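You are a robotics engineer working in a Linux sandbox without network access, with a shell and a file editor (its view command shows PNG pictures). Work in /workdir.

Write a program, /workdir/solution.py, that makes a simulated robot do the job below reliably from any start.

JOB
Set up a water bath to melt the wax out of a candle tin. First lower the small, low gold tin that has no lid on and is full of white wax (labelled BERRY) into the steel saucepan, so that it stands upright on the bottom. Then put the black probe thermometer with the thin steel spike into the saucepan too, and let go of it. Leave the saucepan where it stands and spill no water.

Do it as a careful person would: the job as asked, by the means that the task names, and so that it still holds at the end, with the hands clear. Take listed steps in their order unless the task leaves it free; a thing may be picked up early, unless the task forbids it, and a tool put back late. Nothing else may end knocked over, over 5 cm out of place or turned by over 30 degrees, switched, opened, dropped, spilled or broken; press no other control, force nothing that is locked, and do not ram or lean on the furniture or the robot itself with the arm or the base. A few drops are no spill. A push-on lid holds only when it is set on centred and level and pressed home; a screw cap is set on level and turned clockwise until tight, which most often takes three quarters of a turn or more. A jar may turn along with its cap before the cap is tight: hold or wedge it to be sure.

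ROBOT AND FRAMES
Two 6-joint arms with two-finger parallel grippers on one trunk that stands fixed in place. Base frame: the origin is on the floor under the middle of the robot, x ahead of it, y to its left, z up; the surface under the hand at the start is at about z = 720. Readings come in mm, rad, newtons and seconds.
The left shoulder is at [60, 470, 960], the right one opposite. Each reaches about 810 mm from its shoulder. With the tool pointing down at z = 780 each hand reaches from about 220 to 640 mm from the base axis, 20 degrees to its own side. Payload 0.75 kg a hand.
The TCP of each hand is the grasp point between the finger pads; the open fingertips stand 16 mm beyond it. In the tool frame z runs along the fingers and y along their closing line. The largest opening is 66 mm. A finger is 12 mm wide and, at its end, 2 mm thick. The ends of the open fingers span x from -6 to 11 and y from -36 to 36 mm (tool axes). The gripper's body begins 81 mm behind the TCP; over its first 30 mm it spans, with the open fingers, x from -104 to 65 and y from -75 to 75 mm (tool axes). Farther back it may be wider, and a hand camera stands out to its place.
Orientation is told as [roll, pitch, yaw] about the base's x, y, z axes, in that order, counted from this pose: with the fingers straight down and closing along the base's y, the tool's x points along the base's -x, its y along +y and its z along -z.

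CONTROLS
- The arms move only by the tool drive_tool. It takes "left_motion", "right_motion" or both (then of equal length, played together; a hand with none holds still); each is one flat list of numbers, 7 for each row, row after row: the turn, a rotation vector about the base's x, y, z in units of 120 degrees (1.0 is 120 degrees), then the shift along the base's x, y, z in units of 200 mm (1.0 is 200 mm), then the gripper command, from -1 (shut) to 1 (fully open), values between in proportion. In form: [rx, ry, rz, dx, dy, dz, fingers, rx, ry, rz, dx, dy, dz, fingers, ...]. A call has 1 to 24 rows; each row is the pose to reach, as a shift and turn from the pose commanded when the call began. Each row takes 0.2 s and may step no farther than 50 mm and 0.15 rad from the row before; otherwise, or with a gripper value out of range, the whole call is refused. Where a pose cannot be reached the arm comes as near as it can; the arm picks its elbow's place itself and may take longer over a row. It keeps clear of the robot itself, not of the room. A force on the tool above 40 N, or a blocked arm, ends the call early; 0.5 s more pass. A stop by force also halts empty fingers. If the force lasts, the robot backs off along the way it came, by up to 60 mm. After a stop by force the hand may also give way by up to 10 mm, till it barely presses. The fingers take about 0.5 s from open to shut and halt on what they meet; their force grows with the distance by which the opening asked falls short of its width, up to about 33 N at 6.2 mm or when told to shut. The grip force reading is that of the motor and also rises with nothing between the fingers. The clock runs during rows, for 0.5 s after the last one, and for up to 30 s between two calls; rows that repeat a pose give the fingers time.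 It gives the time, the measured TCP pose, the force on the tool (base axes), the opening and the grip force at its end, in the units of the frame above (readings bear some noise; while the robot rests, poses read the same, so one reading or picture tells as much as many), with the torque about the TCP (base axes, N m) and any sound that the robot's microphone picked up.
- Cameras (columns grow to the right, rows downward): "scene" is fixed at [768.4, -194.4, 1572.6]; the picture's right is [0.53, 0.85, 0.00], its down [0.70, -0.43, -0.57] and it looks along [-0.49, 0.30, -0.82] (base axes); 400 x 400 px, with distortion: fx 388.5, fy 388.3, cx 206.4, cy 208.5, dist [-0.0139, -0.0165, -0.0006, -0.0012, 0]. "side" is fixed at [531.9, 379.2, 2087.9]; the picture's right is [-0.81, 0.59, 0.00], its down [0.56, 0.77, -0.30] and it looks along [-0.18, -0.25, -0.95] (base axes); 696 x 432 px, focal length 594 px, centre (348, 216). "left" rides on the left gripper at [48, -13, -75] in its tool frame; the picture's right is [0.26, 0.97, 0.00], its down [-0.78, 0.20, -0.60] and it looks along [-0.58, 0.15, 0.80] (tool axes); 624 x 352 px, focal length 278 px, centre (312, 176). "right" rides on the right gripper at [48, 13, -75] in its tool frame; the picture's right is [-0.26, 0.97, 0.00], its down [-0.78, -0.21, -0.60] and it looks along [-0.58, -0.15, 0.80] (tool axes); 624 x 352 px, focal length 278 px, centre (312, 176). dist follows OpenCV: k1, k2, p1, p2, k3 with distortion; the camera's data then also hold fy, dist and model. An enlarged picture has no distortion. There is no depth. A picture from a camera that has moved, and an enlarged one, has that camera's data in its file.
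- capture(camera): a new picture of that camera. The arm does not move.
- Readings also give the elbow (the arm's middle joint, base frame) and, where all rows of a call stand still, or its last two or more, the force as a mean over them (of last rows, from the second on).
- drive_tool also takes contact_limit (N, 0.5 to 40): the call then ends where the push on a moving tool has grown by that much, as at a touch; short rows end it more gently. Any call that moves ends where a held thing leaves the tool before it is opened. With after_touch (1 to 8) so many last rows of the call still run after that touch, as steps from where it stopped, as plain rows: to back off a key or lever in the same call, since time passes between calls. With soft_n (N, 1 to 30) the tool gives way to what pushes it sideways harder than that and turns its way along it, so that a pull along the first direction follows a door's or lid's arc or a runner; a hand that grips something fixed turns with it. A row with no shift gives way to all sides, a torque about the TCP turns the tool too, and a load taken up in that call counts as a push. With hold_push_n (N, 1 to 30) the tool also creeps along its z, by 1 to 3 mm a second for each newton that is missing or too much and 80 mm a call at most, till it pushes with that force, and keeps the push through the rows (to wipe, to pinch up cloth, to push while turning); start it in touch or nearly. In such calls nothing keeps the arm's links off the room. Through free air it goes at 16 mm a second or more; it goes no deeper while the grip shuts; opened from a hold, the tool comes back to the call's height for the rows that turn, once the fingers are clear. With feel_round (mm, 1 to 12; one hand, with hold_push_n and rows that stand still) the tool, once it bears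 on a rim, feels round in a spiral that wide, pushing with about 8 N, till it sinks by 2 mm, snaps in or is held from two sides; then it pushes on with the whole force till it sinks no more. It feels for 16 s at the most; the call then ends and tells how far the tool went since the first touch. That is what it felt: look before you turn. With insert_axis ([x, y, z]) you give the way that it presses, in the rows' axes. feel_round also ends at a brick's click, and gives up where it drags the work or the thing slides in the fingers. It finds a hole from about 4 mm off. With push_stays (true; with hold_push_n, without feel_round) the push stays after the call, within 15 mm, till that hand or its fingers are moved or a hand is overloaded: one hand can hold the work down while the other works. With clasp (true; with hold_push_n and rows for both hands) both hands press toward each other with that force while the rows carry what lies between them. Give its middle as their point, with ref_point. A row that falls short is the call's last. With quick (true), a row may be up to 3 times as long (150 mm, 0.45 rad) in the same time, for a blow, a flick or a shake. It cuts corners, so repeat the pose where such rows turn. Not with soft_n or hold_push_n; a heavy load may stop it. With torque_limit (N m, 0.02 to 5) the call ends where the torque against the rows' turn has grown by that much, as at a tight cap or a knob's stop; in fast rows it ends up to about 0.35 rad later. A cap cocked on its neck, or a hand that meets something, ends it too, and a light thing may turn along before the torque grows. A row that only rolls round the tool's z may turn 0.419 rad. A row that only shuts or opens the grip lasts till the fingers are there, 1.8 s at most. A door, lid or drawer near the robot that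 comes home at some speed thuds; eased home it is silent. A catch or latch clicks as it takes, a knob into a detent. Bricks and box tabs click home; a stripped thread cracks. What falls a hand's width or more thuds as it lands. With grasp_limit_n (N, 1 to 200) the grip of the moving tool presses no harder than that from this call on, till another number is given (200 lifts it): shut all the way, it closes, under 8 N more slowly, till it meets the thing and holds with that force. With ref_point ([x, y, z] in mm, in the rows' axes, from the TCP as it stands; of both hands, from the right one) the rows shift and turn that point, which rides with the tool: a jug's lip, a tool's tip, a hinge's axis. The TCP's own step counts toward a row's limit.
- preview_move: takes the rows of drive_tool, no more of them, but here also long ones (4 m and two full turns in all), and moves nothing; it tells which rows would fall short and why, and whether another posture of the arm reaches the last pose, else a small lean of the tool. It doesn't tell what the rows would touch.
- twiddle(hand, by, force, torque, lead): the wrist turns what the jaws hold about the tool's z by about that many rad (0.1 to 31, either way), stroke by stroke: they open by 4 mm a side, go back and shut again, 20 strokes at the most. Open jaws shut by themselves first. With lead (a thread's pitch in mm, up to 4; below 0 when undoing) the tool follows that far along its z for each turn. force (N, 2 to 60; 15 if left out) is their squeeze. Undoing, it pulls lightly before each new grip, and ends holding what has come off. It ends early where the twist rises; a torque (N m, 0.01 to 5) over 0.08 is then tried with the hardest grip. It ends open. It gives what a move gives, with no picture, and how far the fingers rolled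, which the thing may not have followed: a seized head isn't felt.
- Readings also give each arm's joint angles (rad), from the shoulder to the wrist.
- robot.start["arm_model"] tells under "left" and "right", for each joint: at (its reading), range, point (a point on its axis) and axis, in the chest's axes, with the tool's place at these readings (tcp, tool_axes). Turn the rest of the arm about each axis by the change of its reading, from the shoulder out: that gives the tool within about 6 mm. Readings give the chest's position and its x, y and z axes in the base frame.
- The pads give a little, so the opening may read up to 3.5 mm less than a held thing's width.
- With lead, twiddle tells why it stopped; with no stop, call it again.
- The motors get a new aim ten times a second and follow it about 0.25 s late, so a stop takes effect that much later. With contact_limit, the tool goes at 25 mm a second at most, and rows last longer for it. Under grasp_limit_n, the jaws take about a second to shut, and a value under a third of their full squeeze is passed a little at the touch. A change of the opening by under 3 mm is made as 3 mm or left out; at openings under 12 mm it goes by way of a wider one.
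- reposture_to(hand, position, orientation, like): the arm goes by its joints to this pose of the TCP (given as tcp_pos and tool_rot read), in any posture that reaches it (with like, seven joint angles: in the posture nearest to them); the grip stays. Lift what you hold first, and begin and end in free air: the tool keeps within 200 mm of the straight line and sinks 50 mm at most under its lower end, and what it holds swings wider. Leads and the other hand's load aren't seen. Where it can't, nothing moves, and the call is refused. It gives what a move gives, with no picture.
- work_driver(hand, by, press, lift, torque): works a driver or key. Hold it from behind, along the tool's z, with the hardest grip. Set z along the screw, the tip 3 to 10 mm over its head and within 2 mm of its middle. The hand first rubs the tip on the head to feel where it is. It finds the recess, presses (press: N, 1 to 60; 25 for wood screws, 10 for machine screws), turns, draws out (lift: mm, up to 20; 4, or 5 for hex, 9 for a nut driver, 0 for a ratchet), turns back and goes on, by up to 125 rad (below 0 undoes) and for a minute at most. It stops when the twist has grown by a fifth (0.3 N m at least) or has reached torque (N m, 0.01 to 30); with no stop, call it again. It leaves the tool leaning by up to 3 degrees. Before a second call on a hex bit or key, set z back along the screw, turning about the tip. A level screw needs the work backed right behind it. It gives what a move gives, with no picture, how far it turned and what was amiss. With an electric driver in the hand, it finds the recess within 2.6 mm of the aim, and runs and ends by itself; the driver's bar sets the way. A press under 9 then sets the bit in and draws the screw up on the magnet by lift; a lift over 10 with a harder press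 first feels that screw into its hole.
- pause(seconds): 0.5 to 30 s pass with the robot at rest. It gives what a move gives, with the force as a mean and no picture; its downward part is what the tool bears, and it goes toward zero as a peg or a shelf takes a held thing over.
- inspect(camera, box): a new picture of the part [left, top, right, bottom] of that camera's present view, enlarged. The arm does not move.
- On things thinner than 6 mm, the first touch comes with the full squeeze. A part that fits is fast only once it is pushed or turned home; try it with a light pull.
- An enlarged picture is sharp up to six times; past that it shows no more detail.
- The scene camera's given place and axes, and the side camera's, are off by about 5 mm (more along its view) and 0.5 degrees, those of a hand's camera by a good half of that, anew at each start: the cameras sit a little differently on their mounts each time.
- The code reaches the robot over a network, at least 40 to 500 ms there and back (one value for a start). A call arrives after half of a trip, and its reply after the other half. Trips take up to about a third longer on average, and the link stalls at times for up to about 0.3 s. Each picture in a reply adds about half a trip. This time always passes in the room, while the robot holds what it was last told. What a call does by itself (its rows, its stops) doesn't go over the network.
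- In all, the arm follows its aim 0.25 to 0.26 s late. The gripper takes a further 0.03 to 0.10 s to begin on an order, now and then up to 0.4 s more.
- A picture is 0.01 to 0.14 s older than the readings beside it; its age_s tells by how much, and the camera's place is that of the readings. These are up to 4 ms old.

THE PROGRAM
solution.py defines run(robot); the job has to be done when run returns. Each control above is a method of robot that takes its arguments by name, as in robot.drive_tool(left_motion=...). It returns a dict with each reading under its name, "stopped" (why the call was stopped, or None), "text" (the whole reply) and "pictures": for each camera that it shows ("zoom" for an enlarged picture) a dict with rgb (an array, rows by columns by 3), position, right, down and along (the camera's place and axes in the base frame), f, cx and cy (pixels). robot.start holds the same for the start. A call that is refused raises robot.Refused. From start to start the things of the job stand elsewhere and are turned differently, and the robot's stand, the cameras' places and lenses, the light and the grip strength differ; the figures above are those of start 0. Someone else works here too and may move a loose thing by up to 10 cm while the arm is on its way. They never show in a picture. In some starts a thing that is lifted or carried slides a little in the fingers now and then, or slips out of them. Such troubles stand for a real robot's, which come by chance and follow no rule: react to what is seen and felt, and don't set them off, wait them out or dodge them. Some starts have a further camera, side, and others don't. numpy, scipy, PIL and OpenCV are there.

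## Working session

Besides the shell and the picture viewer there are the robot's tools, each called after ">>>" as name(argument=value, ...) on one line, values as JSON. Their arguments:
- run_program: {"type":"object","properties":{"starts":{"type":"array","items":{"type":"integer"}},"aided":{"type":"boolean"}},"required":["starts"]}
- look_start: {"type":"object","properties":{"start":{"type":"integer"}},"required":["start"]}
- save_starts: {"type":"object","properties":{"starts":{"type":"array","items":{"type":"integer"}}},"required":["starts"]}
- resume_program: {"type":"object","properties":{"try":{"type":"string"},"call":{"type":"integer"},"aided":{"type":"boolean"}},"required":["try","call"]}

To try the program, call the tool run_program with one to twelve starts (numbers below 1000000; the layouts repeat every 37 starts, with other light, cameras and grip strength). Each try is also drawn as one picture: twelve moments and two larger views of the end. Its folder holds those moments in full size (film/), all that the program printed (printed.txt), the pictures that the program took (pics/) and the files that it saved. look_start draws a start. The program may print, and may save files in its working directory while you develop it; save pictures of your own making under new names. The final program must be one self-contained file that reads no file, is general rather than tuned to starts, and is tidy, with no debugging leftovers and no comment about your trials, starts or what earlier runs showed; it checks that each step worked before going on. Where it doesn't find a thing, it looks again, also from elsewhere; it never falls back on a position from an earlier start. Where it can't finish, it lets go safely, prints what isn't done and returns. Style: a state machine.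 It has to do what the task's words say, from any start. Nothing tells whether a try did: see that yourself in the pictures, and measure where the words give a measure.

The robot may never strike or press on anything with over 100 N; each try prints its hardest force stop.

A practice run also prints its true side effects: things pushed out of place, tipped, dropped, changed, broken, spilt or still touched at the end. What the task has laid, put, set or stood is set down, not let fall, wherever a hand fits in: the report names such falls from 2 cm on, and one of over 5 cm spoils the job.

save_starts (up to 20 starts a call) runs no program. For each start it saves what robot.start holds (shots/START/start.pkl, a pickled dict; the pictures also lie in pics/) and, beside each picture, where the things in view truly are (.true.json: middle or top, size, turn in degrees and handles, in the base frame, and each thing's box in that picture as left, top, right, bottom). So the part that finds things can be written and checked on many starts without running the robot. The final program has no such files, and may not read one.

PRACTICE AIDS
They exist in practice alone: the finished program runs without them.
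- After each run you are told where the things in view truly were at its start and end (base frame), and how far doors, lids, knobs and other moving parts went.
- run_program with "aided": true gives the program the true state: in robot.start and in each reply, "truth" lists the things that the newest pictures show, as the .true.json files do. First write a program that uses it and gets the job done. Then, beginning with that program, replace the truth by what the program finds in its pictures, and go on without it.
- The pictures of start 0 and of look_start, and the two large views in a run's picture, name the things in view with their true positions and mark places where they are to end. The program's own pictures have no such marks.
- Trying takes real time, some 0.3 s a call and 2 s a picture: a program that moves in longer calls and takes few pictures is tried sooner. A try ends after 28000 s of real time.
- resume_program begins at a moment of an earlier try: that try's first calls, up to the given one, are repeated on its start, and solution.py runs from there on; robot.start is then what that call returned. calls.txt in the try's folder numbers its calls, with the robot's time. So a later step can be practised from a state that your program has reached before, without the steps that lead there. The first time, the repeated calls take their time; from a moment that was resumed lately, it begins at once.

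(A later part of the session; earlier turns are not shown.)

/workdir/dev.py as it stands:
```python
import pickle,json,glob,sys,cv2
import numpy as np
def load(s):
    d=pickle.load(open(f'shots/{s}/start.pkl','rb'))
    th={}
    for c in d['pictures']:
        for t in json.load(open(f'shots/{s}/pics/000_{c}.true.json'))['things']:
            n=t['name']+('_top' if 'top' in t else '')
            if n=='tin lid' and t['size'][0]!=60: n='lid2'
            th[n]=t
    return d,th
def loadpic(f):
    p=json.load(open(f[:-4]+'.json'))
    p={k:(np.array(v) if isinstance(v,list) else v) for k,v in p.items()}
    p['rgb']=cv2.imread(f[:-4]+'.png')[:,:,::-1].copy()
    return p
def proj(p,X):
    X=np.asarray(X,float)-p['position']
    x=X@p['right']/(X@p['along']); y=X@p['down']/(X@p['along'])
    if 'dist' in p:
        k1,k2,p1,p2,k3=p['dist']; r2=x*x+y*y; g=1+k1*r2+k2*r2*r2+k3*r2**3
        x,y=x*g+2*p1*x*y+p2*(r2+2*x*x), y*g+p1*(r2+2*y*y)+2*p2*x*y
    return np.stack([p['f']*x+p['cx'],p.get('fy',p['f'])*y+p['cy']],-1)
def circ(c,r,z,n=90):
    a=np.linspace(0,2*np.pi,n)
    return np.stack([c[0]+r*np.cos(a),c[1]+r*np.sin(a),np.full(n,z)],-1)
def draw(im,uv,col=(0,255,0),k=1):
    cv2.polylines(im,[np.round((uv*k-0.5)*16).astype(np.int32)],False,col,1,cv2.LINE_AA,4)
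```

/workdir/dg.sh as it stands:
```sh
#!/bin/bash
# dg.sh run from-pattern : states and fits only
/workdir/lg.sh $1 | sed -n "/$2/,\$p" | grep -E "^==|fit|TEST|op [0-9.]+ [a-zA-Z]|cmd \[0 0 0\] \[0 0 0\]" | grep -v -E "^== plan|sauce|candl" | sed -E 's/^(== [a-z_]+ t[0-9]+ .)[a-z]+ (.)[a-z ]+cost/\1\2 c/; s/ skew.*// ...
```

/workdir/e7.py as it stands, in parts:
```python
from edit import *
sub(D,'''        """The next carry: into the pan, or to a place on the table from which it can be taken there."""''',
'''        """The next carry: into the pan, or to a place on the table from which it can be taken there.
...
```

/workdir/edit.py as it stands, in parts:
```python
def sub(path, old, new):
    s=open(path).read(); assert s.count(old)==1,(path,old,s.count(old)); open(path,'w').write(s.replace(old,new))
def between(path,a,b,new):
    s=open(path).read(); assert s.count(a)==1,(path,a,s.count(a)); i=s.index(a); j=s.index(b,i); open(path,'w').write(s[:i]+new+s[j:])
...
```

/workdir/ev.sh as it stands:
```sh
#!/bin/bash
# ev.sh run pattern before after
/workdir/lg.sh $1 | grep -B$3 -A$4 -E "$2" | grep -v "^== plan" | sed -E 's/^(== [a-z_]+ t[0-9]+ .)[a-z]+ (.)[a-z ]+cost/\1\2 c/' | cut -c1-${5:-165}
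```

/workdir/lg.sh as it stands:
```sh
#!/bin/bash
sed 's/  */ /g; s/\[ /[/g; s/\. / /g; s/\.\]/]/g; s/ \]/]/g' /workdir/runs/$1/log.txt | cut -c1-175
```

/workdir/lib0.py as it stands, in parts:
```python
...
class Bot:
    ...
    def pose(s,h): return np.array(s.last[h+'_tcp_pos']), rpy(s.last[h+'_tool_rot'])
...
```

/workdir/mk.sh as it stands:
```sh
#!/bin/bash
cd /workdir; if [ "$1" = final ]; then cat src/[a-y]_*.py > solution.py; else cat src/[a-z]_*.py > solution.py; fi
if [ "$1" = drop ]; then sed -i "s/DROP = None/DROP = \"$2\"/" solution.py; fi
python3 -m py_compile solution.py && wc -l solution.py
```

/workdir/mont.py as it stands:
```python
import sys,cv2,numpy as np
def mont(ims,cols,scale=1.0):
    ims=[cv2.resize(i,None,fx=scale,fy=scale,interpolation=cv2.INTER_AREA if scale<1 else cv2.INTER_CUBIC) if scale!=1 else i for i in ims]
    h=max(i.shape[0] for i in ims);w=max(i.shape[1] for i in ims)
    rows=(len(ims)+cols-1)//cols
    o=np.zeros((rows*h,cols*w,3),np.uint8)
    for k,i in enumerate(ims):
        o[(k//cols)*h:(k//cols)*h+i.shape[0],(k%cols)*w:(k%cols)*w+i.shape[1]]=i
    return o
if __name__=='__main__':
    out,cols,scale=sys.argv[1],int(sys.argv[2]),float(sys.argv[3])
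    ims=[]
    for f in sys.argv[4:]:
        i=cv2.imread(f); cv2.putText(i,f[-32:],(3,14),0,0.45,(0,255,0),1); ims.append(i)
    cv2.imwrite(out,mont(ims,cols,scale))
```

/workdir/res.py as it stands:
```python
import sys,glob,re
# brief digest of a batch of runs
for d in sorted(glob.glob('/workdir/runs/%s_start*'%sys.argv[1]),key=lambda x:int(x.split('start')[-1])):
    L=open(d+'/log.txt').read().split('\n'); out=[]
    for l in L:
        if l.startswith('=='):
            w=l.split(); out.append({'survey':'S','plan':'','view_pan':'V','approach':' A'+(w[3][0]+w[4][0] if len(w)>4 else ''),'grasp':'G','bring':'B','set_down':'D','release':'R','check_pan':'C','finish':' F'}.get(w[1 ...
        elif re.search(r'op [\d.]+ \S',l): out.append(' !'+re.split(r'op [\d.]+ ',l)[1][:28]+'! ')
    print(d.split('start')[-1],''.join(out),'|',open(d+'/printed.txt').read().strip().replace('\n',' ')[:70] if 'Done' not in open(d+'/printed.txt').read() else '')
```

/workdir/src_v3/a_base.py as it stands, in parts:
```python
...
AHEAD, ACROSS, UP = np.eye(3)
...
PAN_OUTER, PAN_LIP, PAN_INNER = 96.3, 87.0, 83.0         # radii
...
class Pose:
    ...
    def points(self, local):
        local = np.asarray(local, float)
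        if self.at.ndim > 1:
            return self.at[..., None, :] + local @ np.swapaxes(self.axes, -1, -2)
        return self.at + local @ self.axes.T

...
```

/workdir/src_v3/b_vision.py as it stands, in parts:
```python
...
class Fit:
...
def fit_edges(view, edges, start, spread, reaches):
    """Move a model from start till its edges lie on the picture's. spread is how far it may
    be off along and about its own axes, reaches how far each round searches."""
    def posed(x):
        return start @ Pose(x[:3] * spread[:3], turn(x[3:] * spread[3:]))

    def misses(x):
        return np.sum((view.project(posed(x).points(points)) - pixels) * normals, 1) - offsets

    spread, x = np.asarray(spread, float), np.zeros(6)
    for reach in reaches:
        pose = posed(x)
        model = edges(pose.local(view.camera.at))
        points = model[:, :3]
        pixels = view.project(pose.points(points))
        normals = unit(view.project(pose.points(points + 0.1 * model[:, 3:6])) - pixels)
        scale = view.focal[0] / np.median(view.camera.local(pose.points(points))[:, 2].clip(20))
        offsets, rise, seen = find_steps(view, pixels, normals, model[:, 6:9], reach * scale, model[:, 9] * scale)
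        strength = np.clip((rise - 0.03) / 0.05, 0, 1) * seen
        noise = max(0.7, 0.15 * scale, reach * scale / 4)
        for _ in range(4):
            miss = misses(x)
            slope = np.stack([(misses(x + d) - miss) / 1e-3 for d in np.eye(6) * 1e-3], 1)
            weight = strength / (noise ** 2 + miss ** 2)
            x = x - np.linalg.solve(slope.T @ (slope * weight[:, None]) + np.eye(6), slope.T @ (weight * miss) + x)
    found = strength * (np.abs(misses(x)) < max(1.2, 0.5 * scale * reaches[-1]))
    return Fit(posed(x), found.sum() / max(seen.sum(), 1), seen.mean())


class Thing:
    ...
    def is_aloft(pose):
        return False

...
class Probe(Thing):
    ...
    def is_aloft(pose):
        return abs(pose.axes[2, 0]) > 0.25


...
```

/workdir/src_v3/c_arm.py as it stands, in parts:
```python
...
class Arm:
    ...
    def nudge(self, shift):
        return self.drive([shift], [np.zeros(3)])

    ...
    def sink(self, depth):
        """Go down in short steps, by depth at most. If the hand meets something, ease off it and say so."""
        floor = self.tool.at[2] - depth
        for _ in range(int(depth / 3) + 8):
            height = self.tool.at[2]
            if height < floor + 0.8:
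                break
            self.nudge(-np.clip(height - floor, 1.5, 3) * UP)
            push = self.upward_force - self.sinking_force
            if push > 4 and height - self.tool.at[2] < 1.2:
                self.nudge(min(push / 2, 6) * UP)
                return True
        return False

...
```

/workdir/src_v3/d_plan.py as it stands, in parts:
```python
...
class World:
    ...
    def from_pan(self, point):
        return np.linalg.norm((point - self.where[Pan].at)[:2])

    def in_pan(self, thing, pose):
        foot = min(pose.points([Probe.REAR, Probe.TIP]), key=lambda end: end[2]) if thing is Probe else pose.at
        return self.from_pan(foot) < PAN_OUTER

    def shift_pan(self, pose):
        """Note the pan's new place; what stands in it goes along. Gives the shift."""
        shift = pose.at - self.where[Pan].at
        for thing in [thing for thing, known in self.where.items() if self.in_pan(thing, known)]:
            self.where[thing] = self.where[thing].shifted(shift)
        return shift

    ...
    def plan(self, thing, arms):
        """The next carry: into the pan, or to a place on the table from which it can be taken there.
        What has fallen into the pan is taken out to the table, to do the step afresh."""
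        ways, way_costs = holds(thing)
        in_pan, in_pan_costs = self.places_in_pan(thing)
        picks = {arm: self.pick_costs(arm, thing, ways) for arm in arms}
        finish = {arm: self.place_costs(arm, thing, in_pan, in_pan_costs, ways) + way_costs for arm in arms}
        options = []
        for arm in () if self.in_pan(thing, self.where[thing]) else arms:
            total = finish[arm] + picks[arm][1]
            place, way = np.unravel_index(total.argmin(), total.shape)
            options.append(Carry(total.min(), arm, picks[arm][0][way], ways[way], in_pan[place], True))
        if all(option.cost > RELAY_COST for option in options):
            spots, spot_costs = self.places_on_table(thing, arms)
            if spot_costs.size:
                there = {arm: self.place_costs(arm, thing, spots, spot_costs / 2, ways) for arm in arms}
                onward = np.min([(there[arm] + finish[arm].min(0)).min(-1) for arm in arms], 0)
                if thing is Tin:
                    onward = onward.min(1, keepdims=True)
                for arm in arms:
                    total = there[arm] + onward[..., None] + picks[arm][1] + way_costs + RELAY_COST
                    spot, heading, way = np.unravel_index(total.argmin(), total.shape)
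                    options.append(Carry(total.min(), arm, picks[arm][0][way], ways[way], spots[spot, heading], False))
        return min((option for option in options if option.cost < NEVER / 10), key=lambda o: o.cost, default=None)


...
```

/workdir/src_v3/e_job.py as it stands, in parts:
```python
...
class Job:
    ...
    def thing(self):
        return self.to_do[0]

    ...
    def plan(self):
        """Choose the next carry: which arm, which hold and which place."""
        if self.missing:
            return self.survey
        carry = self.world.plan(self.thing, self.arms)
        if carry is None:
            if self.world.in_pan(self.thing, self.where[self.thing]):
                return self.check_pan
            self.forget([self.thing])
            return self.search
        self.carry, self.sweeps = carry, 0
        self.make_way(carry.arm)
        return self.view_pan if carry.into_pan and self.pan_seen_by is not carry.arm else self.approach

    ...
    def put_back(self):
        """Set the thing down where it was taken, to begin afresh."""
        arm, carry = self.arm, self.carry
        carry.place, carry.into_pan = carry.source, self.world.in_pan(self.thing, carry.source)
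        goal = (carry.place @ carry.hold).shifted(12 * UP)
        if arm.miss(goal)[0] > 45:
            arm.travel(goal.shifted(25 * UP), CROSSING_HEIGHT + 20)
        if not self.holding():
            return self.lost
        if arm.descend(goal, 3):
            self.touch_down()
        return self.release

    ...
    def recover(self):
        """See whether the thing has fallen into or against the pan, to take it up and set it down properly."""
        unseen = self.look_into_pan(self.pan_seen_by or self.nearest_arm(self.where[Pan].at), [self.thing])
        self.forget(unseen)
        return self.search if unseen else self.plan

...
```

```bash
cd /workdir && for r in 010_start44 010_start47; do echo "#### $r"; ./dg.sh $r "TEST" 135 | head -64; done
```

```text
#### 010_start44
 TEST OPENING at [403.6 200.6 899.8]
== lost t122
 l t124 fingers at [403.8 200.5 900] F [-6 4 -2] op 35.9 
== recover t124
 fit o033 therm ok sup 0.44 seen 1.00 [424.2 168.9 779.1] d [0.6 3.5 -5.7] n [16.4 21.4] yaw 50
== approach t126 lt c 2.4 src [424.2 168.9 779.1] hold [1.7 0 19.1] [0 -7 0] place [396.3 191.3 787.9] 30
 fit o034 therm ok sup 0.60 seen 1.00 [421.4 171.7 774.7] d [-2.8 2.8 -4.4] n [13.3 17.7] yaw 49
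 fit o034 therm ok sup 0.51 seen 0.99 [420.5 171.7 781.5] d [7.1 -3.2 -3.4] n [19.2 17.5] yaw 49
 fit o035 therm ok sup 0.52 seen 0.75 [423.1 171.6 775.5] d [1.7 -0.1 0.8] n [12.5 16.8] yaw 49
 fit o035 therm NO sup 0.14 seen 0.62 [406 150.8 766.1] d [-2 -33.2 -18.8] n [12.4 46.3] yaw -102
 fit o036 therm ok sup 0.59 seen 0.93 [428.9 176.9 744.1] d [5.8 5.2 -31.4] n [12.7 17.1] yaw 49
 fit o036 therm NO sup 0.21 seen 0.98 [419.3 192.1 752] d [8.2 14.3 -32.9] n [-15.3 -18.3] yaw 43
 fit o036 therm NO sup 0.08 seen 0.84 [509.4 232.4 721.4] d [-29.5 -18.4 1.2] n [-0.1 -0.1] yaw -139
 fit o036 therm NO sup 0.15 seen 0.76 [470.2 109.6 722.5] d [3.3 0.7 2.4] n [-0.2 0.1] yaw 158
== recover t141
 fit o037 therm ok sup 0.44 seen 1.00 [421.5 168.3 787.1] d [-0.3 -0.9 1.2] n [17.5 22.8] yaw 51
== approach t142 lt c 2.2 src [421.5 168.3 787.1] hold [1.7 0 19.1] [0 -7 0] place [396.8 193.2 788.9] 30
 fit o038 therm ok sup 0.55 seen 1.00 [421.5 172.9 775.4] d [0 4.5 -11.7] n [14.2 18.7] yaw 50
 fit o038 therm ok sup 0.52 seen 1.00 [420.9 172.8 782.4] d [1 2 -3.5] n [17.6 19.2] yaw 49
 fit o039 therm ok sup 0.53 seen 0.75 [422.8 172.1 773.6] d [1.3 -0.8 -1.8] n [14.4 19.1] yaw 49
 fit o039 therm NO sup 0.19 seen 0.91 [374.5 218.3 801.6] d [-1.4 3.6 2.2] n [32.9 -4.3] yaw -9
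 fit o040 therm ok sup 0.57 seen 0.93 [427.3 176.4 740] d [4.5 4.3 -33.6] n [14.9 19.6] yaw 50
 fit o040 therm NO sup 0.21 seen 0.61 [404.9 152 769] d [22.5 -52.3 -25.4] n [10.3 47.5] yaw -90
 fit o041 therm NO sup 0.35 seen 0.72 [419.2 178.2 746.2] d [-8.2 1.8 6.2] n [14.4 19] yaw 50
== recover t158
 fit o042 therm ok sup 0.51 seen 1.00 [413.4 170.8 795.2] d [-1.5 -4.1 10.3] n [21.4 23.4] yaw 48
== approach t160 lt c 2.2 src [413.4 170.8 795.2] hold [1.7 0 19.1] [0 -7 0] place [396.7 192.4 788] 30
 fit o043 therm ok sup 0.56 seen 1.00 [413.6 177 782.5] d [0.1 6.2 -12.7] n [20.1 22] yaw 47
 fit o043 therm ok sup 0.52 seen 1.00 [413 178 775.1] d [0.4 0.5 -9.8] n [17.8 17.8] yaw 46
 fit o044 therm ok sup 0.60 seen 0.80 [411.7 177.1 764.6] d [-1.9 0.1 -17.9] n [20 21.9] yaw 46
 fit o044 therm NO sup 0.54 seen 0.65 [397.9 162.8 777.9] d [-9.1 -25.6 -7.1] n [29.4 35] yaw -133
 fit o045 therm ok sup 0.54 seen 0.80 [414.6 178.8 767.4] d [2.9 1.8 2.8] n [21.7 23.6] yaw 45
 fit o045 therm NO sup 0.53 seen 0.65 [401.8 165.6 778.5] d [21.5 -37.6 -16.5] n [28.7 34.2] yaw -132
 fit o046 therm ok sup 0.66 seen 0.72 [414.5 178.9 771.8] d [-0.1 0.1 4.4] n [22.8 24.7] yaw 46
== grasp t175 lt c 2.2 src [414.5 178.9 771.8] hold [1.7 0 19.1] [0 -7 0] place [396.7 192.4 788] 30
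 l t177 fingers at [425.4 188.9 777.9] F [-12 5 4] op 12.5 
 fit o047 therm ok sup 0.59 seen 0.71 [414.2 178.4 808.3] d [-1.3 0.8 1.8] n [23.2 24.7] yaw 47
 fit o047 therm ok sup 0.58 seen 0.72 [414.2 178.8 806.8] d [-1.3 1.2 3.1] n [23.2 24.8] yaw 47
== bring t179 lt c 2.2 src [414.5 178.9 771.8] hold [9.6 -1.6 12.3] [-0.3 -9.2 -0.9] place [396.7 192.4 788] 30
 fit o048 therm NO sup 0.31 seen 0.57 [396.6 193.9 892.8] d [-2.7 1.5 0.3] n [22.2 13.3] yaw 33
 fit o048 therm NO sup 0.37 seen 0.57 [396 193.4 891.4] d [-3.3 1 1.8] n [16.1 9.6] yaw 33
== set_down t182
 fit o049 therm ok sup 0.64 seen 0.61 [392.3 193.8 798.8] d [-1.9 -1.5 3.8] n [18.5 10.2] yaw 31
 fit o049 therm ok sup 0.56 seen 0.63 [392.7 194.6 796.2] d [-1.5 -0.7 3.9] n [18.3 10] yaw 31
 fit o050 therm ok sup 0.68 seen 0.60 [393.9 193.5 796.8] d [-0.3 -0.5 2] n [26.1 14.8] yaw 31
 fit o050 therm ok sup 0.80 seen 0.56 [390.1 192.6 793.3] d [-4.1 -1.4 1.3] n [23.3 13.2] yaw 30
== release t188
 l t191 fingers at [409.3 201.2 792.9] F [-2 1 1] op 36.5 
== check_pan t193
 fit o051 therm NO sup 0.23 seen 0.93 [393.6 183 789.5] d [3.5 -7 -4.2] n [24.7 13.9] yaw 33
 fit o051 therm ok sup 0.43 seen 1.00 [402.6 183.1 795.3] d [-2.7 -7.1 9.2] n [27 17.3] yaw 35
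== finish t197
#### 010_start47
 TEST OPENING at [409.1 105.5 912.7]
== lost t150
 l t152 fingers at [409.5 106 913.2] F [-4 4 0] op 35.8 
== recover t152
 fit o041 therm ok sup 0.50 seen 1.00 [401.2 186.3 786.4] d [-0.6 0.4 -0.5] n [25.1 -6.7] yaw -16
== approach t153 lt c 3.1 src [401.2 186.3 786.4] hold [1.7 0 19.1] [0 -7 0] place [408.6 118.5 791.4] 30
 fit o042 therm ok sup 0.52 seen 0.99 [402.1 186.8 786.4] d [0.8 0.5 0] n [25.4 -6.8] yaw -17
 fit o042 therm ok sup 0.51 seen 0.99 [402.1 186.9 786.5] d [0.8 1.4 -0.3] n [25.1 -7.9] yaw -17
 fit o043 therm ok sup 0.54 seen 0.77 [402.4 185.1 760.9] d [0.3 -1.6 -25.5] n [24.7 -6.6] yaw -15
 fit o043 therm NO sup 0.52 seen 0.65 [381.8 189 768.8] d [-26.5 -6.4 -18.1] n [43.1 0.2] yaw 168
 fit o044 therm ok sup 0.58 seen 0.76 [406.1 184.5 765.3] d [3.7 -0.6 4.4] n [24.6 -6.6] yaw -16
 fit o045 therm ok sup 0.75 seen 0.75 [407.1 182.8 776.1] d [1 -1.7 10.8] n [24.8 -6.6] yaw -15
== grasp t169 lt c 3.1 src [407.1 182.8 776.1] hold [1.7 0 19.1] [0 -7 0] place [408.6 118.5 791.4] 30
 l t171 fingers at [417.8 182.9 779.1] F [-13 11 8] op 10.9 
== lost t171
 l t173 fingers at [418 182.4 779] F [7 -6 -1] op 35.8 
== recover t175
 fit o046 therm ok sup 0.65 seen 1.00 [402.9 185.2 783.1] d [0.5 0.1 -5.1] n [24.9 -5.5] yaw -15
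== approach t177 lt c 3.1 src [402.9 185.2 783.1] hold [0.4 0 19.2] [0 -14 0] place [410 119.6 792.7] 30
 fit o047 therm ok sup 0.69 seen 0.99 [402.9 184 781.4] d [0 -1.2 -1.7] n [23.5 -5.1] yaw -15
 fit o047 therm ok sup 0.65 seen 0.99 [402.8 184.2 782.1] d [0.5 -0.9 -6.1] n [23.6 -6.3] yaw -15
 fit o048 therm ok sup 0.66 seen 0.73 [401.6 183.1 784] d [-1.3 -0.9 2.6] n [23.5 -5.1] yaw -15
 fit o048 therm NO sup 0.47 seen 0.60 [383.4 190.1 793.3] d [-33.3 -12.6 5.1] n [35.9 -24.9] yaw 165
 fit o049 therm ok sup 0.68 seen 0.75 [401.1 183.2 786.1] d [-0.5 0.1 2.1] n [23.2 -5.1] yaw -15
 fit o049 therm NO sup 0.75 seen 0.75 [401.6 184.4 785.9] d [-1.4 -3.8 -2.3] n [22.5 -14.4] yaw -14
 fit o050 therm ok sup 0.72 seen 0.84 [400 183.2 787.3] d [-1.1 0 1.2] n [26.5 -5.9] yaw -15
== grasp t191 lt c 3.1 src [400 183.2 787.3] hold [0.4 0 19.2] [0 -14 0] place [410 119.6 792.7] 30
 l t193 fingers at [408.7 181.3 800] F [1 0 7] op 20.5 
 fit o051 therm ok sup 0.68 seen 0.73 [402.3 181.3 819.4] d [1.2 -0.5 -1.5] n [24.4 -5.6] yaw -14
 fit o051 therm ok sup 0.68 seen 0.73 [402.3 181.3 819.3] d [1.3 -0.5 1.2] n [24.3 -5.6] yaw -14
== bring t195 lt c 3.1 src [400 183.2 787.3] hold [0.6 0.1 16.1] [-0.4 -15.3 -0] place [410 119.6 792.7] 30
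 fit o052 therm ok sup 0.81 seen 0.70 [408.6 115.6 900.5] d [-1 -0.3 1.2] n [26.3 15.5] yaw 30
 fit o052 therm ok sup 0.79 seen 0.70 [408.6 115.6 900.4] d [-1 -0.2 3.8] n [26.2 15.5] yaw 30
== set_down t199
 fit o053 therm ok sup 0.61 seen 0.70 [409.3 117.7 801.3] d [0.2 -0.1 -0.2] n [25 14.7] yaw 29
 fit o053 therm ok sup 0.63 seen 0.70 [409.4 117.9 800.9] d [0.3 0.1 2.2] n [24.6 14.5] yaw 29
== release t204
 l t205 fingers at [416.7 122.1 809.4] F [-1 0 -1] op 36.5 
== check_pan t208
 fit o054 therm ok sup 0.55 seen 0.97 [412.2 120.6 788.5] d [4.7 1.2 -6.4] n [25.4 14.8] yaw 30
 fit o054 therm ok sup 0.56 seen 0.97 [412.1 121.5 791.6] d [-0.2 -3.1 4.5] n [24 15.3] yaw 32
== finish t210
```

```bash
cd /workdir && python3 res.py 010; python3 res.py 009; python3 res.py 008; ./ev.sh 011_start44 "stopped in row" 7 0 175 | head -60
```

```text
39 S ArcGB !stopped in row 4 (right hand!  <lost> <search>S Arc ArcGBDRV AlcGBDRC ArtGBDR AltGB <lost> <recover> <search>S <search> <recover> <search>S <search> <recover> <search>S <search> F | test opening at [379.6  52.6 918.3] from pan 84 Not done: not seen to 
41 S ArcGBDRV AlcGBDRC ArtGBDR AltGBD <lost> <recover> AltGBDRC F | 
44 SV AlcGBDRC ArtGBDR AltGBD <lost> <recover> Alt <recover> Alt <recover> AltGBDRC F | 
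47 S ArcGBDRV AlcGBDRC ArtGBDR AltGB <lost> <recover> AltG <lost> <recover> AltGBDRC F | 
51 S ArcGBDRV AlcGBDRC ArtGBDR AltGB <lost> <recover> AltGBDRC F | 
56 S ArcGBDRV Alc <recover> <search>S AlcG <put_back>R AlcG <put_back>R AlcGBDRC ArtGBDR AltGB !stopped in row 1 (left hand)!  <lost> <recover> <search>S AltGB <lost> <recover> <search>S AltGBDRC F | 
17 S ArcG <put_back>R ArcGBDRV AlcGBDRC ArtGBDR AltGBDRC F | 
19 S ArcGBDRV AlcGBDRC ArtGBDR AltGBDRC F | 
20 S ArcGBDRV AlcGBDRC ArtGBDR AltGBDRC F | 
21 S ArcGBDRV AlcGBDRC ArtGBDR AltGBDRC F | 
22 SV Alc <recover> <search>S AlcGB !stopped in row 3 (left hand)!  <lost> <recover> <search>S AlcGBDRC Art Art ArtGBDR AltGBDBDBDB <put_back>R AltGBDBDBDB <put_back>R AltG !stopped in row 1 (left hand)!  <lost> <search>S AltGB !stopped in row 1 (left hand)!  <lost> <search>S AltGBDRC F | 
23 SV ArcG <put_back>R Arc ArcGB <put_back>R ArcG <put_back>R ArcGBDRC ArtGBDRC F | 
7 SV AlcGB <put_back>SV Alc AlcGBDRC ArtGBDR AltGBDRC F | 
8 S ArcGBDRV AlcGBDRC ArtGBDR AltGBD !stopped in row 7 (left hand)!  <lost> <recover> <search>S <search>S <search>S <search>S <search>S <search> F | Not done: not seen to be in the saucepan: thermometer t278 surveys 6 a
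9 S ArcGBDRV Alc !stopped in row 3 (left hand)!  Alc !stopped in row 3 (left hand)!  AlcGBDRC ArtGBDR AltGBDRC F | 
10 S ArcGBDRV AlcGBDRC ArtGBDR AltGBDRC F | 
11 S ArcGBDRV Alc ArcGBDR AlcGBDRC ArtGBDR AltGB !stopped in row 8 (left hand)!  <lost> <recover> <search>S <search> <recover> <search>S <search> <recover> <search>S <search> F | Not done: not seen to be in the saucepan: thermometer t334 surveys 4 a
12 SV Alc ArcGBDR AlcGB !stopped in row 1 (left hand)!  <lost>S AlcGB !stopped in row 7 (left hand)!  <lost>S AlcGBDRC ArtGBDR AltGBDRC F | 
13 SV ArcGB <put_back>SV ArcGB <put_back>SV ArcG !stopped in row 2 (right hand!  <lost>S ArcS ArcGBDRC ArtGBDRC F | 
14 S ArcGBDRV AlcGBDRC ArtGBDR AltGBDRC F | 
15 SV Alc ArcGBDR AlcGBDRC ArtGBDR AltGBDRC F | 
16 S ArcGBDRV AlcGBDRC ArtGBDR AltGBDRC F | 
== grasp t22 lc c 3.5 src [341.5 -45.5 719.7] hold [0.9 0 26.1] [0 -10 0] place [449.4 184.8 729.9] -90 skew [0.4 2.6 0]
 l t24 cmd [0 0 0] [0 0 0] got [0.5 -1.6 0.1] [-0.3 -0 -0.1] at [341.8 -45.4 745.7] F [-7 14 2] op 57.2 
 l t25 cmd [0 0 35] [0 0 0] got [-3.8 7 8.2] [2.3 1.2 0.2] at [338 -38.4 753.9] F [0 2 -9] op 57.2 
 l t26 cmd [3.8 -7 26.8] [-2.3 -1.2 -0.1] got [3.7 -8.3 26.2] [-2.3 -1.2 -0.3] at [341.7 -46.7 780.1] F [0 0 -9] op 57.2 
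 fit o014 candl ok sup 0.97 seen 0.73 [342.4 -47.5 754.6] d [0.7 -0.8 0.5] n [-0.3 0.8] yaw -60
 fit o014 candl ok sup 0.97 seen 0.73 [342.4 -47.5 754.6] d [0.7 -0.8 7.5] n [-0.3 0.8] yaw -60
== bring t26 lc c 3.5 src [341.5 -45.5 719.7] hold [-0.7 -0.3 25.5] [0.2 -9.7 0.1] place [449.4 184.8 729.9] -90 skew [0.4 2.6 0]
 l t28 cmd [0 0 74.9] [0 0 0] got [3.3 -4 78] [-0.4 -0.4 -0.2] at [345 -50.7 858.1] F [-4 6 -1] op 0.0 stopped in row 3 (left hand): the held thing left the tool; the commande
--
== grasp t48 lc c 3.5 src [347.7 -51.1 719.9] hold [0.9 0 26.1] [0 -10 0] place [449.4 184.8 729.9] -90 skew [0.4 2.3 0]
 l t50 cmd [0 0 0] [0 0 0] got [0.9 -0.9 0.2] [-0.2 -0.2 -0.1] at [349.1 -51.4 746.2] F [-6 12 4] op 57.2 
 l t51 cmd [0 0 35] [0 0 0] got [-3.5 6.2 8.5] [2 1.1 0.1] at [345.6 -45.2 754.7] F [5 -7 -9] op 57.2 
 l t52 cmd [3.5 -6.2 26.5] [-2 -1.2 -0.1] got [3.6 -6.6 24.5] [-1.7 -1.2 -0.1] at [349.2 -51.8 779.2] F [0 0 -8] op 57.2 
 fit o024 candl ok sup 0.98 seen 0.71 [349.3 -51.4 753.3] d [0.5 -0.6 0.5] n [0 0.1] yaw -60
 fit o024 candl ok sup 0.98 seen 0.71 [349.3 -51.5 753.3] d [0.6 -0.7 7.4] n [-0 0.1] yaw -60
== bring t52 lc c 3.5 src [347.7 -51.1 719.9] hold [0.3 -0.3 25.9] [0.2 -9.8 0.1] place [449.4 184.8 729.9] -90 skew [0.4 2.3 0]
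 l t54 cmd [0 0 75.8] [0 0 0] got [2 -4.5 77.5] [-0.4 -0.1 -0] at [351.2 -56.3 856.7] F [-3 7 -1] op 0.0 stopped in row 3 (left hand): the held thing left the tool; the comman
--
== grasp t74 lc c 3.8 src [339.2 -59.2 719.9] hold [0.9 0 26.1] [0 -10 0] place [449.4 184.8 729.9] -90 skew [0.3 2.5 0]
 l t76 cmd [0 0 0] [0 0 0] got [0.6 -0.6 0.2] [-0.1 -0.2 -0.1] at [339.7 -58.7 746.4] F [-6 13 4] op 57.0 
 l t77 cmd [0 0 35] [0 0 0] got [-3.2 6.7 6.8] [2.1 1 0.2] at [336.5 -52 753.2] F [0 1 -8] op 57.0 
 l t78 cmd [3.2 -6.7 28.2] [-2.1 -1 -0.1] got [4.7 -8.5 30] [-2.1 -1.1 -0] at [341.2 -60.5 783.2] F [3 -3 -8] op 58.1 
 fit o034 candl NO sup 0.05 seen 0.74 [341.9 -59.8 759] d [0.5 0.9 2.3] n [0.3 -0.2] yaw -60
 fit o034 candl NO sup 0.11 seen 0.83 [337.6 -61.6 737.2] d [-3.7 -0.9 -12.5] n [2 3.9] yaw -60
== put_back t78 lc c 3.8 src [339.2 -59.2 719.9] hold [-0.2 0 26.5] [-0.2 -10.5 -0.1] place [449.4 184.8 729.9] -90 skew [0.3 2.5 0]
 l t80 cmd [-2 1.5 -24.8] [0 0.1 -0.1] got [0 -0.7 1.7] [-0.2 0 0.1] at [341.2 -61.2 784.9] F [-6 12 0] op 0.0 stopped in row 1 (left hand): the held thing left the tool; the 
--
== grasp t142 rt c 4.3 src [466.3 -73.3 718.2] hold [0.4 0 19.2] [0 -14 0] place [340 0 720] 0 skew [0.4 0.4 -0]
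 r t144 cmd [0 0 0] [0 0 0] got [2.1 1 0] [0.4 -0.6 -0.2] at [466.7 -70 738.8] F [-7 -8 6] op 19.9 
 r t145 cmd [0 0 35] [0 0 0] got [-4.9 -5.6 10.3] [-1.8 1.5 0.2] at [461.8 -75.6 749.1] F [10 11 -9] op 19.9 
 r t146 cmd [4.9 5.6 24.7] [1.8 -1.5 -0.2] got [3.7 4.8 22.2] [1.5 -0.9 -0.3] at [465.5 -70.8 771.3] F [0 0 -9] op 19.9 
 fit o049 therm ok sup 0.92 seen 0.98 [464.5 -71.1 751.9] d [-0.5 -0.2 1.2] n [1.7 0.3] yaw 0
 fit o049 therm ok sup 0.94 seen 0.98 [464.5 -71.1 751.8] d [-0.4 -0.2 3.9] n [1.6 0.3] yaw 0
== bring t146 rt c 4.3 src [466.3 -73.3 718.2] hold [0.4 0.2 19.4] [0.4 -15.8 -0.9] place [340 0 720] 0 skew [0.4 0.4 -0]
 r t148 cmd [-125.1 71 8.7] [0.4 -1.7 -0.1] got [-101.7 64 14] [0.6 -2.6 -0.4] at [363.8 -6.8 785.3] F [-1 0 0] op 0.0 stopped in row 5 (right hand): the held thing left the t
--
== grasp t231 lt c 1.2 src [345 -4.6 721.4] hold [1.7 0 19.1] [0 -7 0] place [396.5 194.9 788.9] 30 skew [-0.6 0.9 0]
 l t233 cmd [0 0 0] [0 0 0] got [0.1 0.4 -1.3] [0.1 -0 0] at [347 -4.5 737.7] F [-5 7 4] op 19.9 
 l t234 cmd [0 0 35] [0 0 0] got [-3.2 6.7 10.3] [2.1 1 -0] at [343.8 2.2 748] F [0 1 -8] op 19.9 
 l t235 cmd [3.2 -6.7 24.7] [-2.1 -1 0] got [3.5 -7.8 25.6] [-2.2 -1 0.1] at [347.3 -5.6 773.6] F [5 -9 -8] op 19.9 
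 fit o069 therm ok sup 0.99 seen 0.88 [345.4 -5.7 756.2] d [0 -0.1 -1.1] n [-0.1 0.1] yaw -1
 fit o069 therm ok sup 0.99 seen 0.88 [345.4 -5.7 756.1] d [0.1 -0.1 1.7] n [-0.2 0.1] yaw -1
== bring t235 lt c 1.2 src [345 -4.6 721.4] hold [2 0.1 17.4] [-0.1 -7.4 -0.2] place [396.5 194.9 788.9] 30 skew [-0.6 0.9 0]
 l t237 cmd [0 0 111.4] [0 0 0] got [3.3 -5.3 110.1] [-0.2 0.1 0] at [350.6 -10.9 883.7] F [2 -2 1] op 0.0 stopped in row 4 (left hand): the held thing left the tool; the comm
--
== grasp t271 lt c 1.6 src [383.9 -14.9 720.6] hold [0.4 0.9 21.2] [-5 -14 -0.6] place [485 246 788.8] -150 skew [-1.5 1.6 0]
 l t273 cmd [0 0 0] [0 0 0] got [1.2 -1 0.8] [-0.1 -0.2 -0.1] at [384.8 -16.1 743] F [-10 17 5] op 20.1 
 l t274 cmd [0 0 35] [0 0 0] got [-3.1 5.7 10.2] [1.7 1 -0] at [381.7 -10.4 753.2] F [3 -6 -8] op 20.1 
 l t275 cmd [3.1 -5.7 24.8] [-1.7 -1 -0] got [3.4 -5.3 23.4] [-1.4 -0.9 0.1] at [385.1 -15.7 776.6] F [1 0 -8] op 19.9 
 fit o081 therm ok sup 0.95 seen 0.90 [383.7 -16.1 755.3] d [-0.2 0.3 1] n [0.4 -0.4] yaw -8
 fit o081 therm ok sup 0.97 seen 0.90 [383.9 -16.2 755.2] d [-0.1 0.3 3.7] n [0.2 -0.4] yaw -8
== bring t275 lt c 1.6 src [383.9 -14.9 720.6] hold [1.1 0.7 21.3] [-5 -14.5 0.8] place [485 246 788.8] -150 skew [-1.5 1.6 0]
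 l t277 cmd [0 0 108.4] [0 0 0] got [3.4 -4.3 108.5] [-0.1 -0.1 -0] at [388.5 -20 885.1] F [-8 14 -2] op 0.0 stopped in row 4 (left hand): the held thing left the tool; the co
--
 l t319 cmd [1.4 0.9 -11.7] [-0.5 -0.7 2.1] got [4.9 -1.2 2.7] [-1.3 -1.5 2.4] at [435.4 -21.9 777.6] F [9 -14 -1] op 18.4 
 l t320 cmd [-3.5 2.1 -14.4] [0.9 0.8 -0.2] got [-1.8 -1 -2] [-0.2 0.1 -0.1] at [433.6 -22.9 775.6] F [2 -2 2] op 18.4 
 l t322 cmd [-1.7 3.1 -12.4] [1.1 0.7 -0.1] got [-2.5 3.2 -12.8] [1 0.7 -0.3] at [431.1 -19.7 762.8] F [-8 14 4] op 18.4 
 l t322 cmd [-0 -0 -3] [0 0 0] got [-0.5 0.8 -1.9] [0.2 0.1 0.1] at [430.6 -18.9 760.9] F [-6 9 3] op 18.4 
 l t323 cmd [-0 -0 -3] [0 0 0] got [-0.6 0.8 -4.2] [0.3 0.2 0.1] at [430 -18.1 756.7] F [-9 14 4] op 18.4 
 l t324 cmd [-0 -0 -3] [0 0 0] got [-0.1 -0.1 -3.7] [0.1 0.1 -0.1] at [429.9 -18.2 753] F [-11 17 6] op 18.2 
```

```bash
cd /workdir && cat edit.py devlib.py && cat > u20.py <<'E'
import pickle,glob,numpy as np,collections
np.set_printoptions(precision=1,suppress=True)
R=collections.defaultdict(list)
for d in sorted(glob.glob('runs/00[6-9]_*')+glob.glob('runs/01*')):
    try: P=pickle.load(open(d+'/views.pkl','rb'))
    except Exception as e: continue
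    for n,name,starts,spread,g,ok in P['calls']:
        if not ok: continue
        best=min((np.abs((g[0]-a)@ax)/np.maximum(spread[:3],1e-3) for a,ax in starts if ax[:,0]@g[1][:,0]>0),key=lambda v:v.max(),default=None)
        if best is None or spread[2]==0: continue
        R[name,tuple(np.round(spread[:3]))].append((best.max(),d[5:],n,best))
for k,v in R.items():
    a=np.array([x[0] for x in v]); print(k,len(a),np.percentile(a,[50,90,99]), [(x[1],x[2],x[3]) for x in sorted(v,key=lambda x:-x[0])[:6] if x[0]>2])
E
python3 u20.py
```

```text
def sub(path, old, new):
    s=open(path).read(); assert s.count(old)==1,(path,old,s.count(old)); open(path,'w').write(s.replace(old,new))
def between(path,a,b,new):
    s=open(path).read(); assert s.count(a)==1,(path,a,s.count(a)); i=s.index(a); j=s.index(b,i); open(path,'w').write(s[:i]+new+s[j:])
A,B,C,D,E,Z=['/workdir/src/'+n+'.py' for n in 'a_base b_vision c_arm d_plan e_job z_dev'.split()]
import pickle,glob,cv2,numpy as np,time
from dev import load,loadpic
from mont import mont
np.set_printoptions(precision=1,suppress=True,linewidth=170)
src=''.join(open(f).read() for f in sorted(glob.glob('/workdir/src/[a-y]_*.py')))
exec(compile(src,'src','exec'))
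def overlay(pic,view,thing,pose,col=(0,255,0),im=None):
    im=np.ascontiguousarray(pic['rgb'][:,:,::-1]).copy() if im is None else im
    m=thing.edges(pose.local(view.camera.at))
    for u in view.project(pose.points(m[:,:3])):
        if np.all(np.abs(u)<5000): cv2.circle(im,tuple(np.round(u*16).astype(int)),12,col,-1,cv2.LINE_AA,4)
    return im
def truepose(th,thing):
    if thing is Pan: t=th['saucepan_top']; return Pose(np.array([*t['top'][:2],720.]),yawed(t['yaw']*DEG))
    if thing is Tin: t=th['candle tin']; return Pose(np.array([*t['centre'][:2],720.]),np.eye(3))
    t=th['probe thermometer']; R=yawed(t['yaw']*DEG); return Pose(np.array([*t['centre'][:2],720.])-R[:,0]*(96.5-PROBE_GRIP),R)
def tdict(L):
    th={}
    for t in L:
        n=t['name']+('_top' if 'top' in t else '')
        th[n]=t
    return th
('Tin', (np.int64(15), np.int64(15), np.int64(10))) 436 [0.1 0.6 1.1] [('011_start44', 35, array([0.7, 0.9, 3.6]))]
('Tin', (np.int64(4), np.int64(4), np.int64(4))) 245 [0.2 1.7 2. ] [('011_start44', 43, array([0.4, 0. , 2.1])), ('011_start44', 41, array([0.2, 0.1, 2.1]))]
('Pan', (np.int64(15), np.int64(15), np.int64(10))) 260 [0.3 0.6 1. ] [('010_start47', 17, array([2.1, 0.6, 0.1]))]
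('Probe', (np.int64(15), np.int64(15), np.int64(10))) 379 [0.1 0.4 1.2] []
('Probe', (np.int64(4), np.int64(4), np.int64(4))) 3 [0.5 0.9 1. ] []
('Pan', (np.int64(15), np.int64(15), np.int64(4))) 12 [0.5 0.7 1. ] []
('Tin', (np.int64(15), np.int64(15), np.int64(5))) 59 [0.4 0.9 1. ] []
('ProbeAloft', (np.float64(4.0), np.float64(2.0), np.float64(3.0))) 288 [0.4 1.2 2. ] [('011_start44', 113, array([2.9, 1. , 3.6])), ('008_start8', 37, array([0.1, 0. , 2.8])), ('009_start22', 86, array([2.4, 0.3, 0.1]))]
('ProbeAloft', (np.int64(6), np.int64(6), np.int64(4))) 8 [0.6 0.8 0.8] []
('ProbeAloft', (np.int64(6), np.int64(6), np.int64(5))) 73 [0.6 1.6 5.4] [('010_start44', 40, array([3.3, 1. , 5.6])), ('010_start44', 36, array([3.1, 1. , 5.3])), ('010_start47', 43, array([1.1, 0.2, 4.5])), ('010_start44', 44, array([1.4, 1.2, 3.2])), ('010_start47', 45, array([0.4, 0.2, 2.1]))]
```

```bash
cd /workdir && cat > e8.py <<'E'
from edit import *
sub(B,'''    return Fit(posed(x), found.sum() / max(seen.sum(), 1), seen.mean())
''','''    strayed = np.abs(x[:3]).max() > 3
    return Fit(posed(x), 0.0 if strayed else found.sum() / max(seen.sum(), 1), seen.mean())
''')
sub(C,'''            self.nudge(-np.clip(height - floor, 1.5, 3) * UP)
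''','''            if not self.nudge(-np.clip(height - floor, 1.5, 3) * UP):
                return True
''')
between(D,'''    def in_pan(self, thing, pose):''','''    def shift_pan''','''    def in_pan(self, thing, pose):
        if thing is not Probe:
            return self.from_pan(pose.at) < PAN_OUTER
        foot = min(pose.points([Probe.REAR, Probe.TIP]), key=lambda end: end[2])
        return Probe.is_aloft(pose) and self.from_pan(foot) < PAN_OUTER

''')
sub(D,'''        """The next carry: into the pan, or to a place on the table from which it can be taken there.
        What has fallen into the pan is taken out to the table, to do the step afresh."""''','''        """The next carry: into the pan, or to a place on the table from which it can be taken there."""''')
sub(D,'''        for arm in () if self.in_pan(thing, self.where[thing]) else arms:''','''        for arm in arms:''')
sub(E,'''        carry = self.world.plan(self.thing, self.arms)
        if carry is None:
            if self.world.in_pan(self.thing, self.where[self.thing]):
                return self.check_pan
            self.forget''','''        if self.world.in_pan(self.thing, self.where[self.thing]):
            print(f"The {self.thing.name} has fallen into the saucepan before it could be set down.")
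            return self.check_pan
        carry = self.world.plan(self.thing, self.arms)
        if carry is None:
            self.forget''')
sub(E,'''        carry.place, carry.into_pan = carry.source, self.world.in_pan(self.thing, carry.source)
''','''        carry.place, carry.into_pan = carry.source, False
''')
sub(E,'''        """See whether the thing has fallen into or against the pan, to take it up and set it down properly."""''','''        """See whether the thing has fallen into or against the pan."""''')
E
python3 e8.py && ./mk.sh && ./ev.sh 009_start22 "== set_down" 0 9 150 | sed -n '30,75p'
```

```text
1530 solution.py
 l t227 cmd [0.5 -0 12.6] [-0.2 -2.1 0] got [1 0.3 12] [0.1 -2.3 0.2] at [435.2 187.1 832.3] F [21 -12 -5] op 19.8 
 fit o060 therm ok sup 0.63 seen 0.82 [424.6 183.2 796.1] d [-0.2 0.4 0.6] n [24.6 14.1] yaw 32
 l t228 cmd [-0 -0 -3] [0 0 0] got [-0.6 0.3 -1.2] [0.1 -0.1 0.1] at [434.6 187.4 831.1] F [22 -9 -3] op 19.8 
--
== set_down t244 lt c 1.3 src [327.4 -2.2 716.2] hold [-8.5 -1.4 36.3] [-0.8 -1.8 -1.1] place [424.4 182.8 785.4] 30 skew [-2.5 -2.2 0]
 l t246 cmd [-1.2 0.6 -93.4] [0.7 -0.9 0] got [1.8 0.3 -70.1] [-0.7 -2.7 0.5] at [437.2 186.5 854.5] F [5 -2 4] op 19.8 
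 l t247 cmd [-3 0.3 -23.3] [1.4 1.8 -0.3] got [-6.1 1 -24.4] [1.6 1.9 -0.8] at [431.1 187.5 830.1] F [-6 5 4] op 19.8 
 l t248 cmd [2.3 -1.2 -0.7] [-0.2 -0.1 0.3] got [0.3 -0.2 -3.2] [0.2 0.2 0.5] at [431.4 187.3 826.9] F [-17 11 4] op 19.8 
 fit o062 therm ok sup 0.63 seen 0.82 [421.6 183.9 790.6] d [0.1 0.4 -0.5] n [23.9 13.3] yaw 31
 l t249 cmd [-0 -0 -3] [0 0 0] got [0.6 -0.1 -2.9] [0.1 -0 0.1] at [432 187.2 824] F [-16 10 3] op 19.8 
 l t250 cmd [-0 -0 -3] [0 0 0] got [1.2 -0.6 -1.6] [-0.1 -0.3 0.1] at [433.2 186.6 822.4] F [-6 4 4] op 19.8 
 l t251 cmd [-0 -0 -3] [0 0 0] got [0.3 -0.3 -2.6] [0.1 0.1 -0.1] at [433.5 186.3 819.8] F [-7 5 4] op 19.8 
 l t251 cmd [-0 -0 -3] [0 0 0] got [0.1 0 -2.7] [-0.1 -0.1 -0.1] at [433.6 186.3 817.1] F [-6 4 4] op 19.8 
 l t252 cmd [-0 -0 -3] [0 0 0] got [0.4 0 -3.4] [0 -0 0] at [434 186.3 813.7] F [-6 3 4] op 19.8 
--
== set_down t258 lt c 1.3 src [327.4 -2.2 716.2] hold [-8.5 -1.5 36.8] [-0.8 -1.3 -1] place [424.5 182.6 785.4] 30 skew [-2.5 -2.2 0]
 l t261 cmd [-0.4 -0.2 -91.3] [0.2 0 0.3] got [4 -1.6 -67.7] [-1 -1.9 0.5] at [438.9 185.3 855.3] F [6 -3 5] op 19.8 
 l t262 cmd [-4.4 1.4 -23.6] [1.2 2 -0] got [-4.8 2.6 -23.6] [1.1 2 0] at [434.1 187.9 831.7] F [4 -2 5] op 19.8 
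 fit o064 therm ok sup 0.70 seen 0.81 [424.4 183.9 793.9] d [0.2 0.2 -1.5] n [18.2 10.7] yaw 30
 l t263 cmd [4.5 1.1 -0.2] [-3.8 6.8 0.2] got [0.6 0.8 -5] [-3.2 6.7 -0] at [434.7 188.7 826.7] F [-21 10 1] op 19.8 
 fit o065 therm ok sup 0.64 seen 0.81 [421.1 183 789.8] d [0.5 0.3 -0.8] n [19.7 10.9] yaw 30
 l t264 cmd [6.6 1.8 3.8] [-3.5 5.1 0.3] got [6.5 1.6 2.8] [-3.4 5.3 0.1] at [441.2 190.3 829.5] F [-22 10 2] op 19.8 
 fit o066 therm ok sup 0.61 seen 0.81 [424.7 182.6 794.6] d [0.4 0.2 0.2] n [22.8 13.1] yaw 30
 l t265 cmd [-0 -0 -3] [0 0 0] got [0 0.3 -1.5] [-0.1 0.4 -0.2] at [441.2 190.6 828] F [-22 9 2] op 19.8 
 l t266 cmd [-0 -0 -3] [0 0 0] got [-0.1 0 -1.9] [-0.1 0.1 -0.1] at [441.1 190.6 826.1] F [-16 6 4] op 19.8 
--
== set_down t317 lt c 1.3 src [320.7 -5.4 716] hold [5.2 -0.3 17.7] [-0.3 -2.4 -0.4] place [424.8 182.6 786] 30 skew [-2.3 -2.3 0]
 l t319 cmd [-0.7 0.9 -97.9] [-1.1 3.3 0.3] got [-0.8 0.6 -97.2] [-0.9 3.3 0.2] at [436.3 188.6 809.5] F [5 -2 5] op 19.8 
 fit o074 therm ok sup 0.57 seen 0.75 [427.8 185.4 780.2] d [3.1 3.1 -16.4] n [13.4 7.6] yaw 30
 l t321 cmd [2.8 0.6 12.8] [-6.9 11.9 1] got [0.9 3 8] [-6.5 12.2 0.2] at [437.2 191.6 817.5] F [-21 9 3] op 19.8 
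 l t322 cmd [-0.3 -3.7 1.8] [-0.3 -0.3 0.1] got [0.1 -1.5 0.6] [-0.4 0.2 0.2] at [437.3 190.1 818.1] F [-7 4 3] op 19.8 
 l t323 cmd [-0.4 -2.2 1.2] [0.1 -0.5 -0.1] got [-0.8 -2.5 0.7] [-0.1 -0.1 -0.2] at [436.5 187.6 818.8] F [-9 6 1] op 19.8 
 fit o075 therm ok sup 0.58 seen 0.82 [420.2 180.1 785.1] d [-1.8 -0.9 -7.5] n [32.2 18.5] yaw 30
 l t324 cmd [-1.2 -0.8 13.6] [5.4 -9.6 -0.5] got [-1.7 -0.8 1.4] [5.5 -8.5 -0.1] at [434.8 186.8 820.2] F [21 -10 -5] op 19.8 
 l t325 cmd [0.5 -0 12.2] [-0.1 -1.1 0] got [0.9 -0.1 11.3] [0.3 -1.4 0.1] at [435.7 186.7 831.5] F [19 -9 -5] op 19.8 
 fit o076 therm ok sup 0.70 seen 0.81 [425.5 183.2 794.6] d [0 0.5 -0.4] n [20.4 11.6] yaw 31
--
== set_down t341 lt c 1.3 src [320.7 -5.4 716] hold [-5.6 -1.6 37.9] [-0.3 5 -0.8] place [424.8 182.6 786] 30 skew [-2.3 -2.3 0]
 l t343 cmd [-2.3 1 -102.7] [0.5 1.4 -0.6] got [-1.1 0.5 -89.2] [-0.6 0.4 -1.1] at [438.7 187.6 845.2] F [6 -3 4] op 19.8 
 l t344 cmd [-1.2 0.5 -13.5] [1.1 0.9 0.4] got [-1.7 2.1 -15] [1.1 1.1 0.5] at [437 189.7 830.2] F [-2 1 4] op 19.8 
 fit o078 therm ok sup 0.61 seen 0.81 [424.4 184.7 793.8] d [0.2 0.6 -0.7] n [22.6 13] yaw 30
 l t346 cmd [-0 -0 -3] [0 0 0] got [-0.6 0.2 -3.5] [0.1 0.2 0] at [436.4 189.9 826.7] F [-7 4 4] op 19.8 
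 l t346 cmd [-0 -0 -3] [0 0 0] got [0.8 -0.2 -2.1] [0 -0.1 0.2] at [437.2 189.7 824.6] F [-4 2 4] op 19.8 
 l t347 cmd [-0 -0 -3] [0 0 0] got [-0.3 0 -3] [0.1 0.1 -0] at [436.9 189.7 821.6] F [-4 2 4] op 19.8 
 l t348 cmd [-0 -0 -3] [0 0 0] got [0.5 -0.1 -2.8] [-0.1 -0 0.1] at [437.4 189.6 818.8] F [-3 2 4] op 19.8 
 l t349 cmd [-0 -0 -3] [0 0 0] got [0.6 -0.2 -2] [-0.1 -0.3 -0] at [438 189.4 816.8] F [5 -2 5] op 19.8 
```

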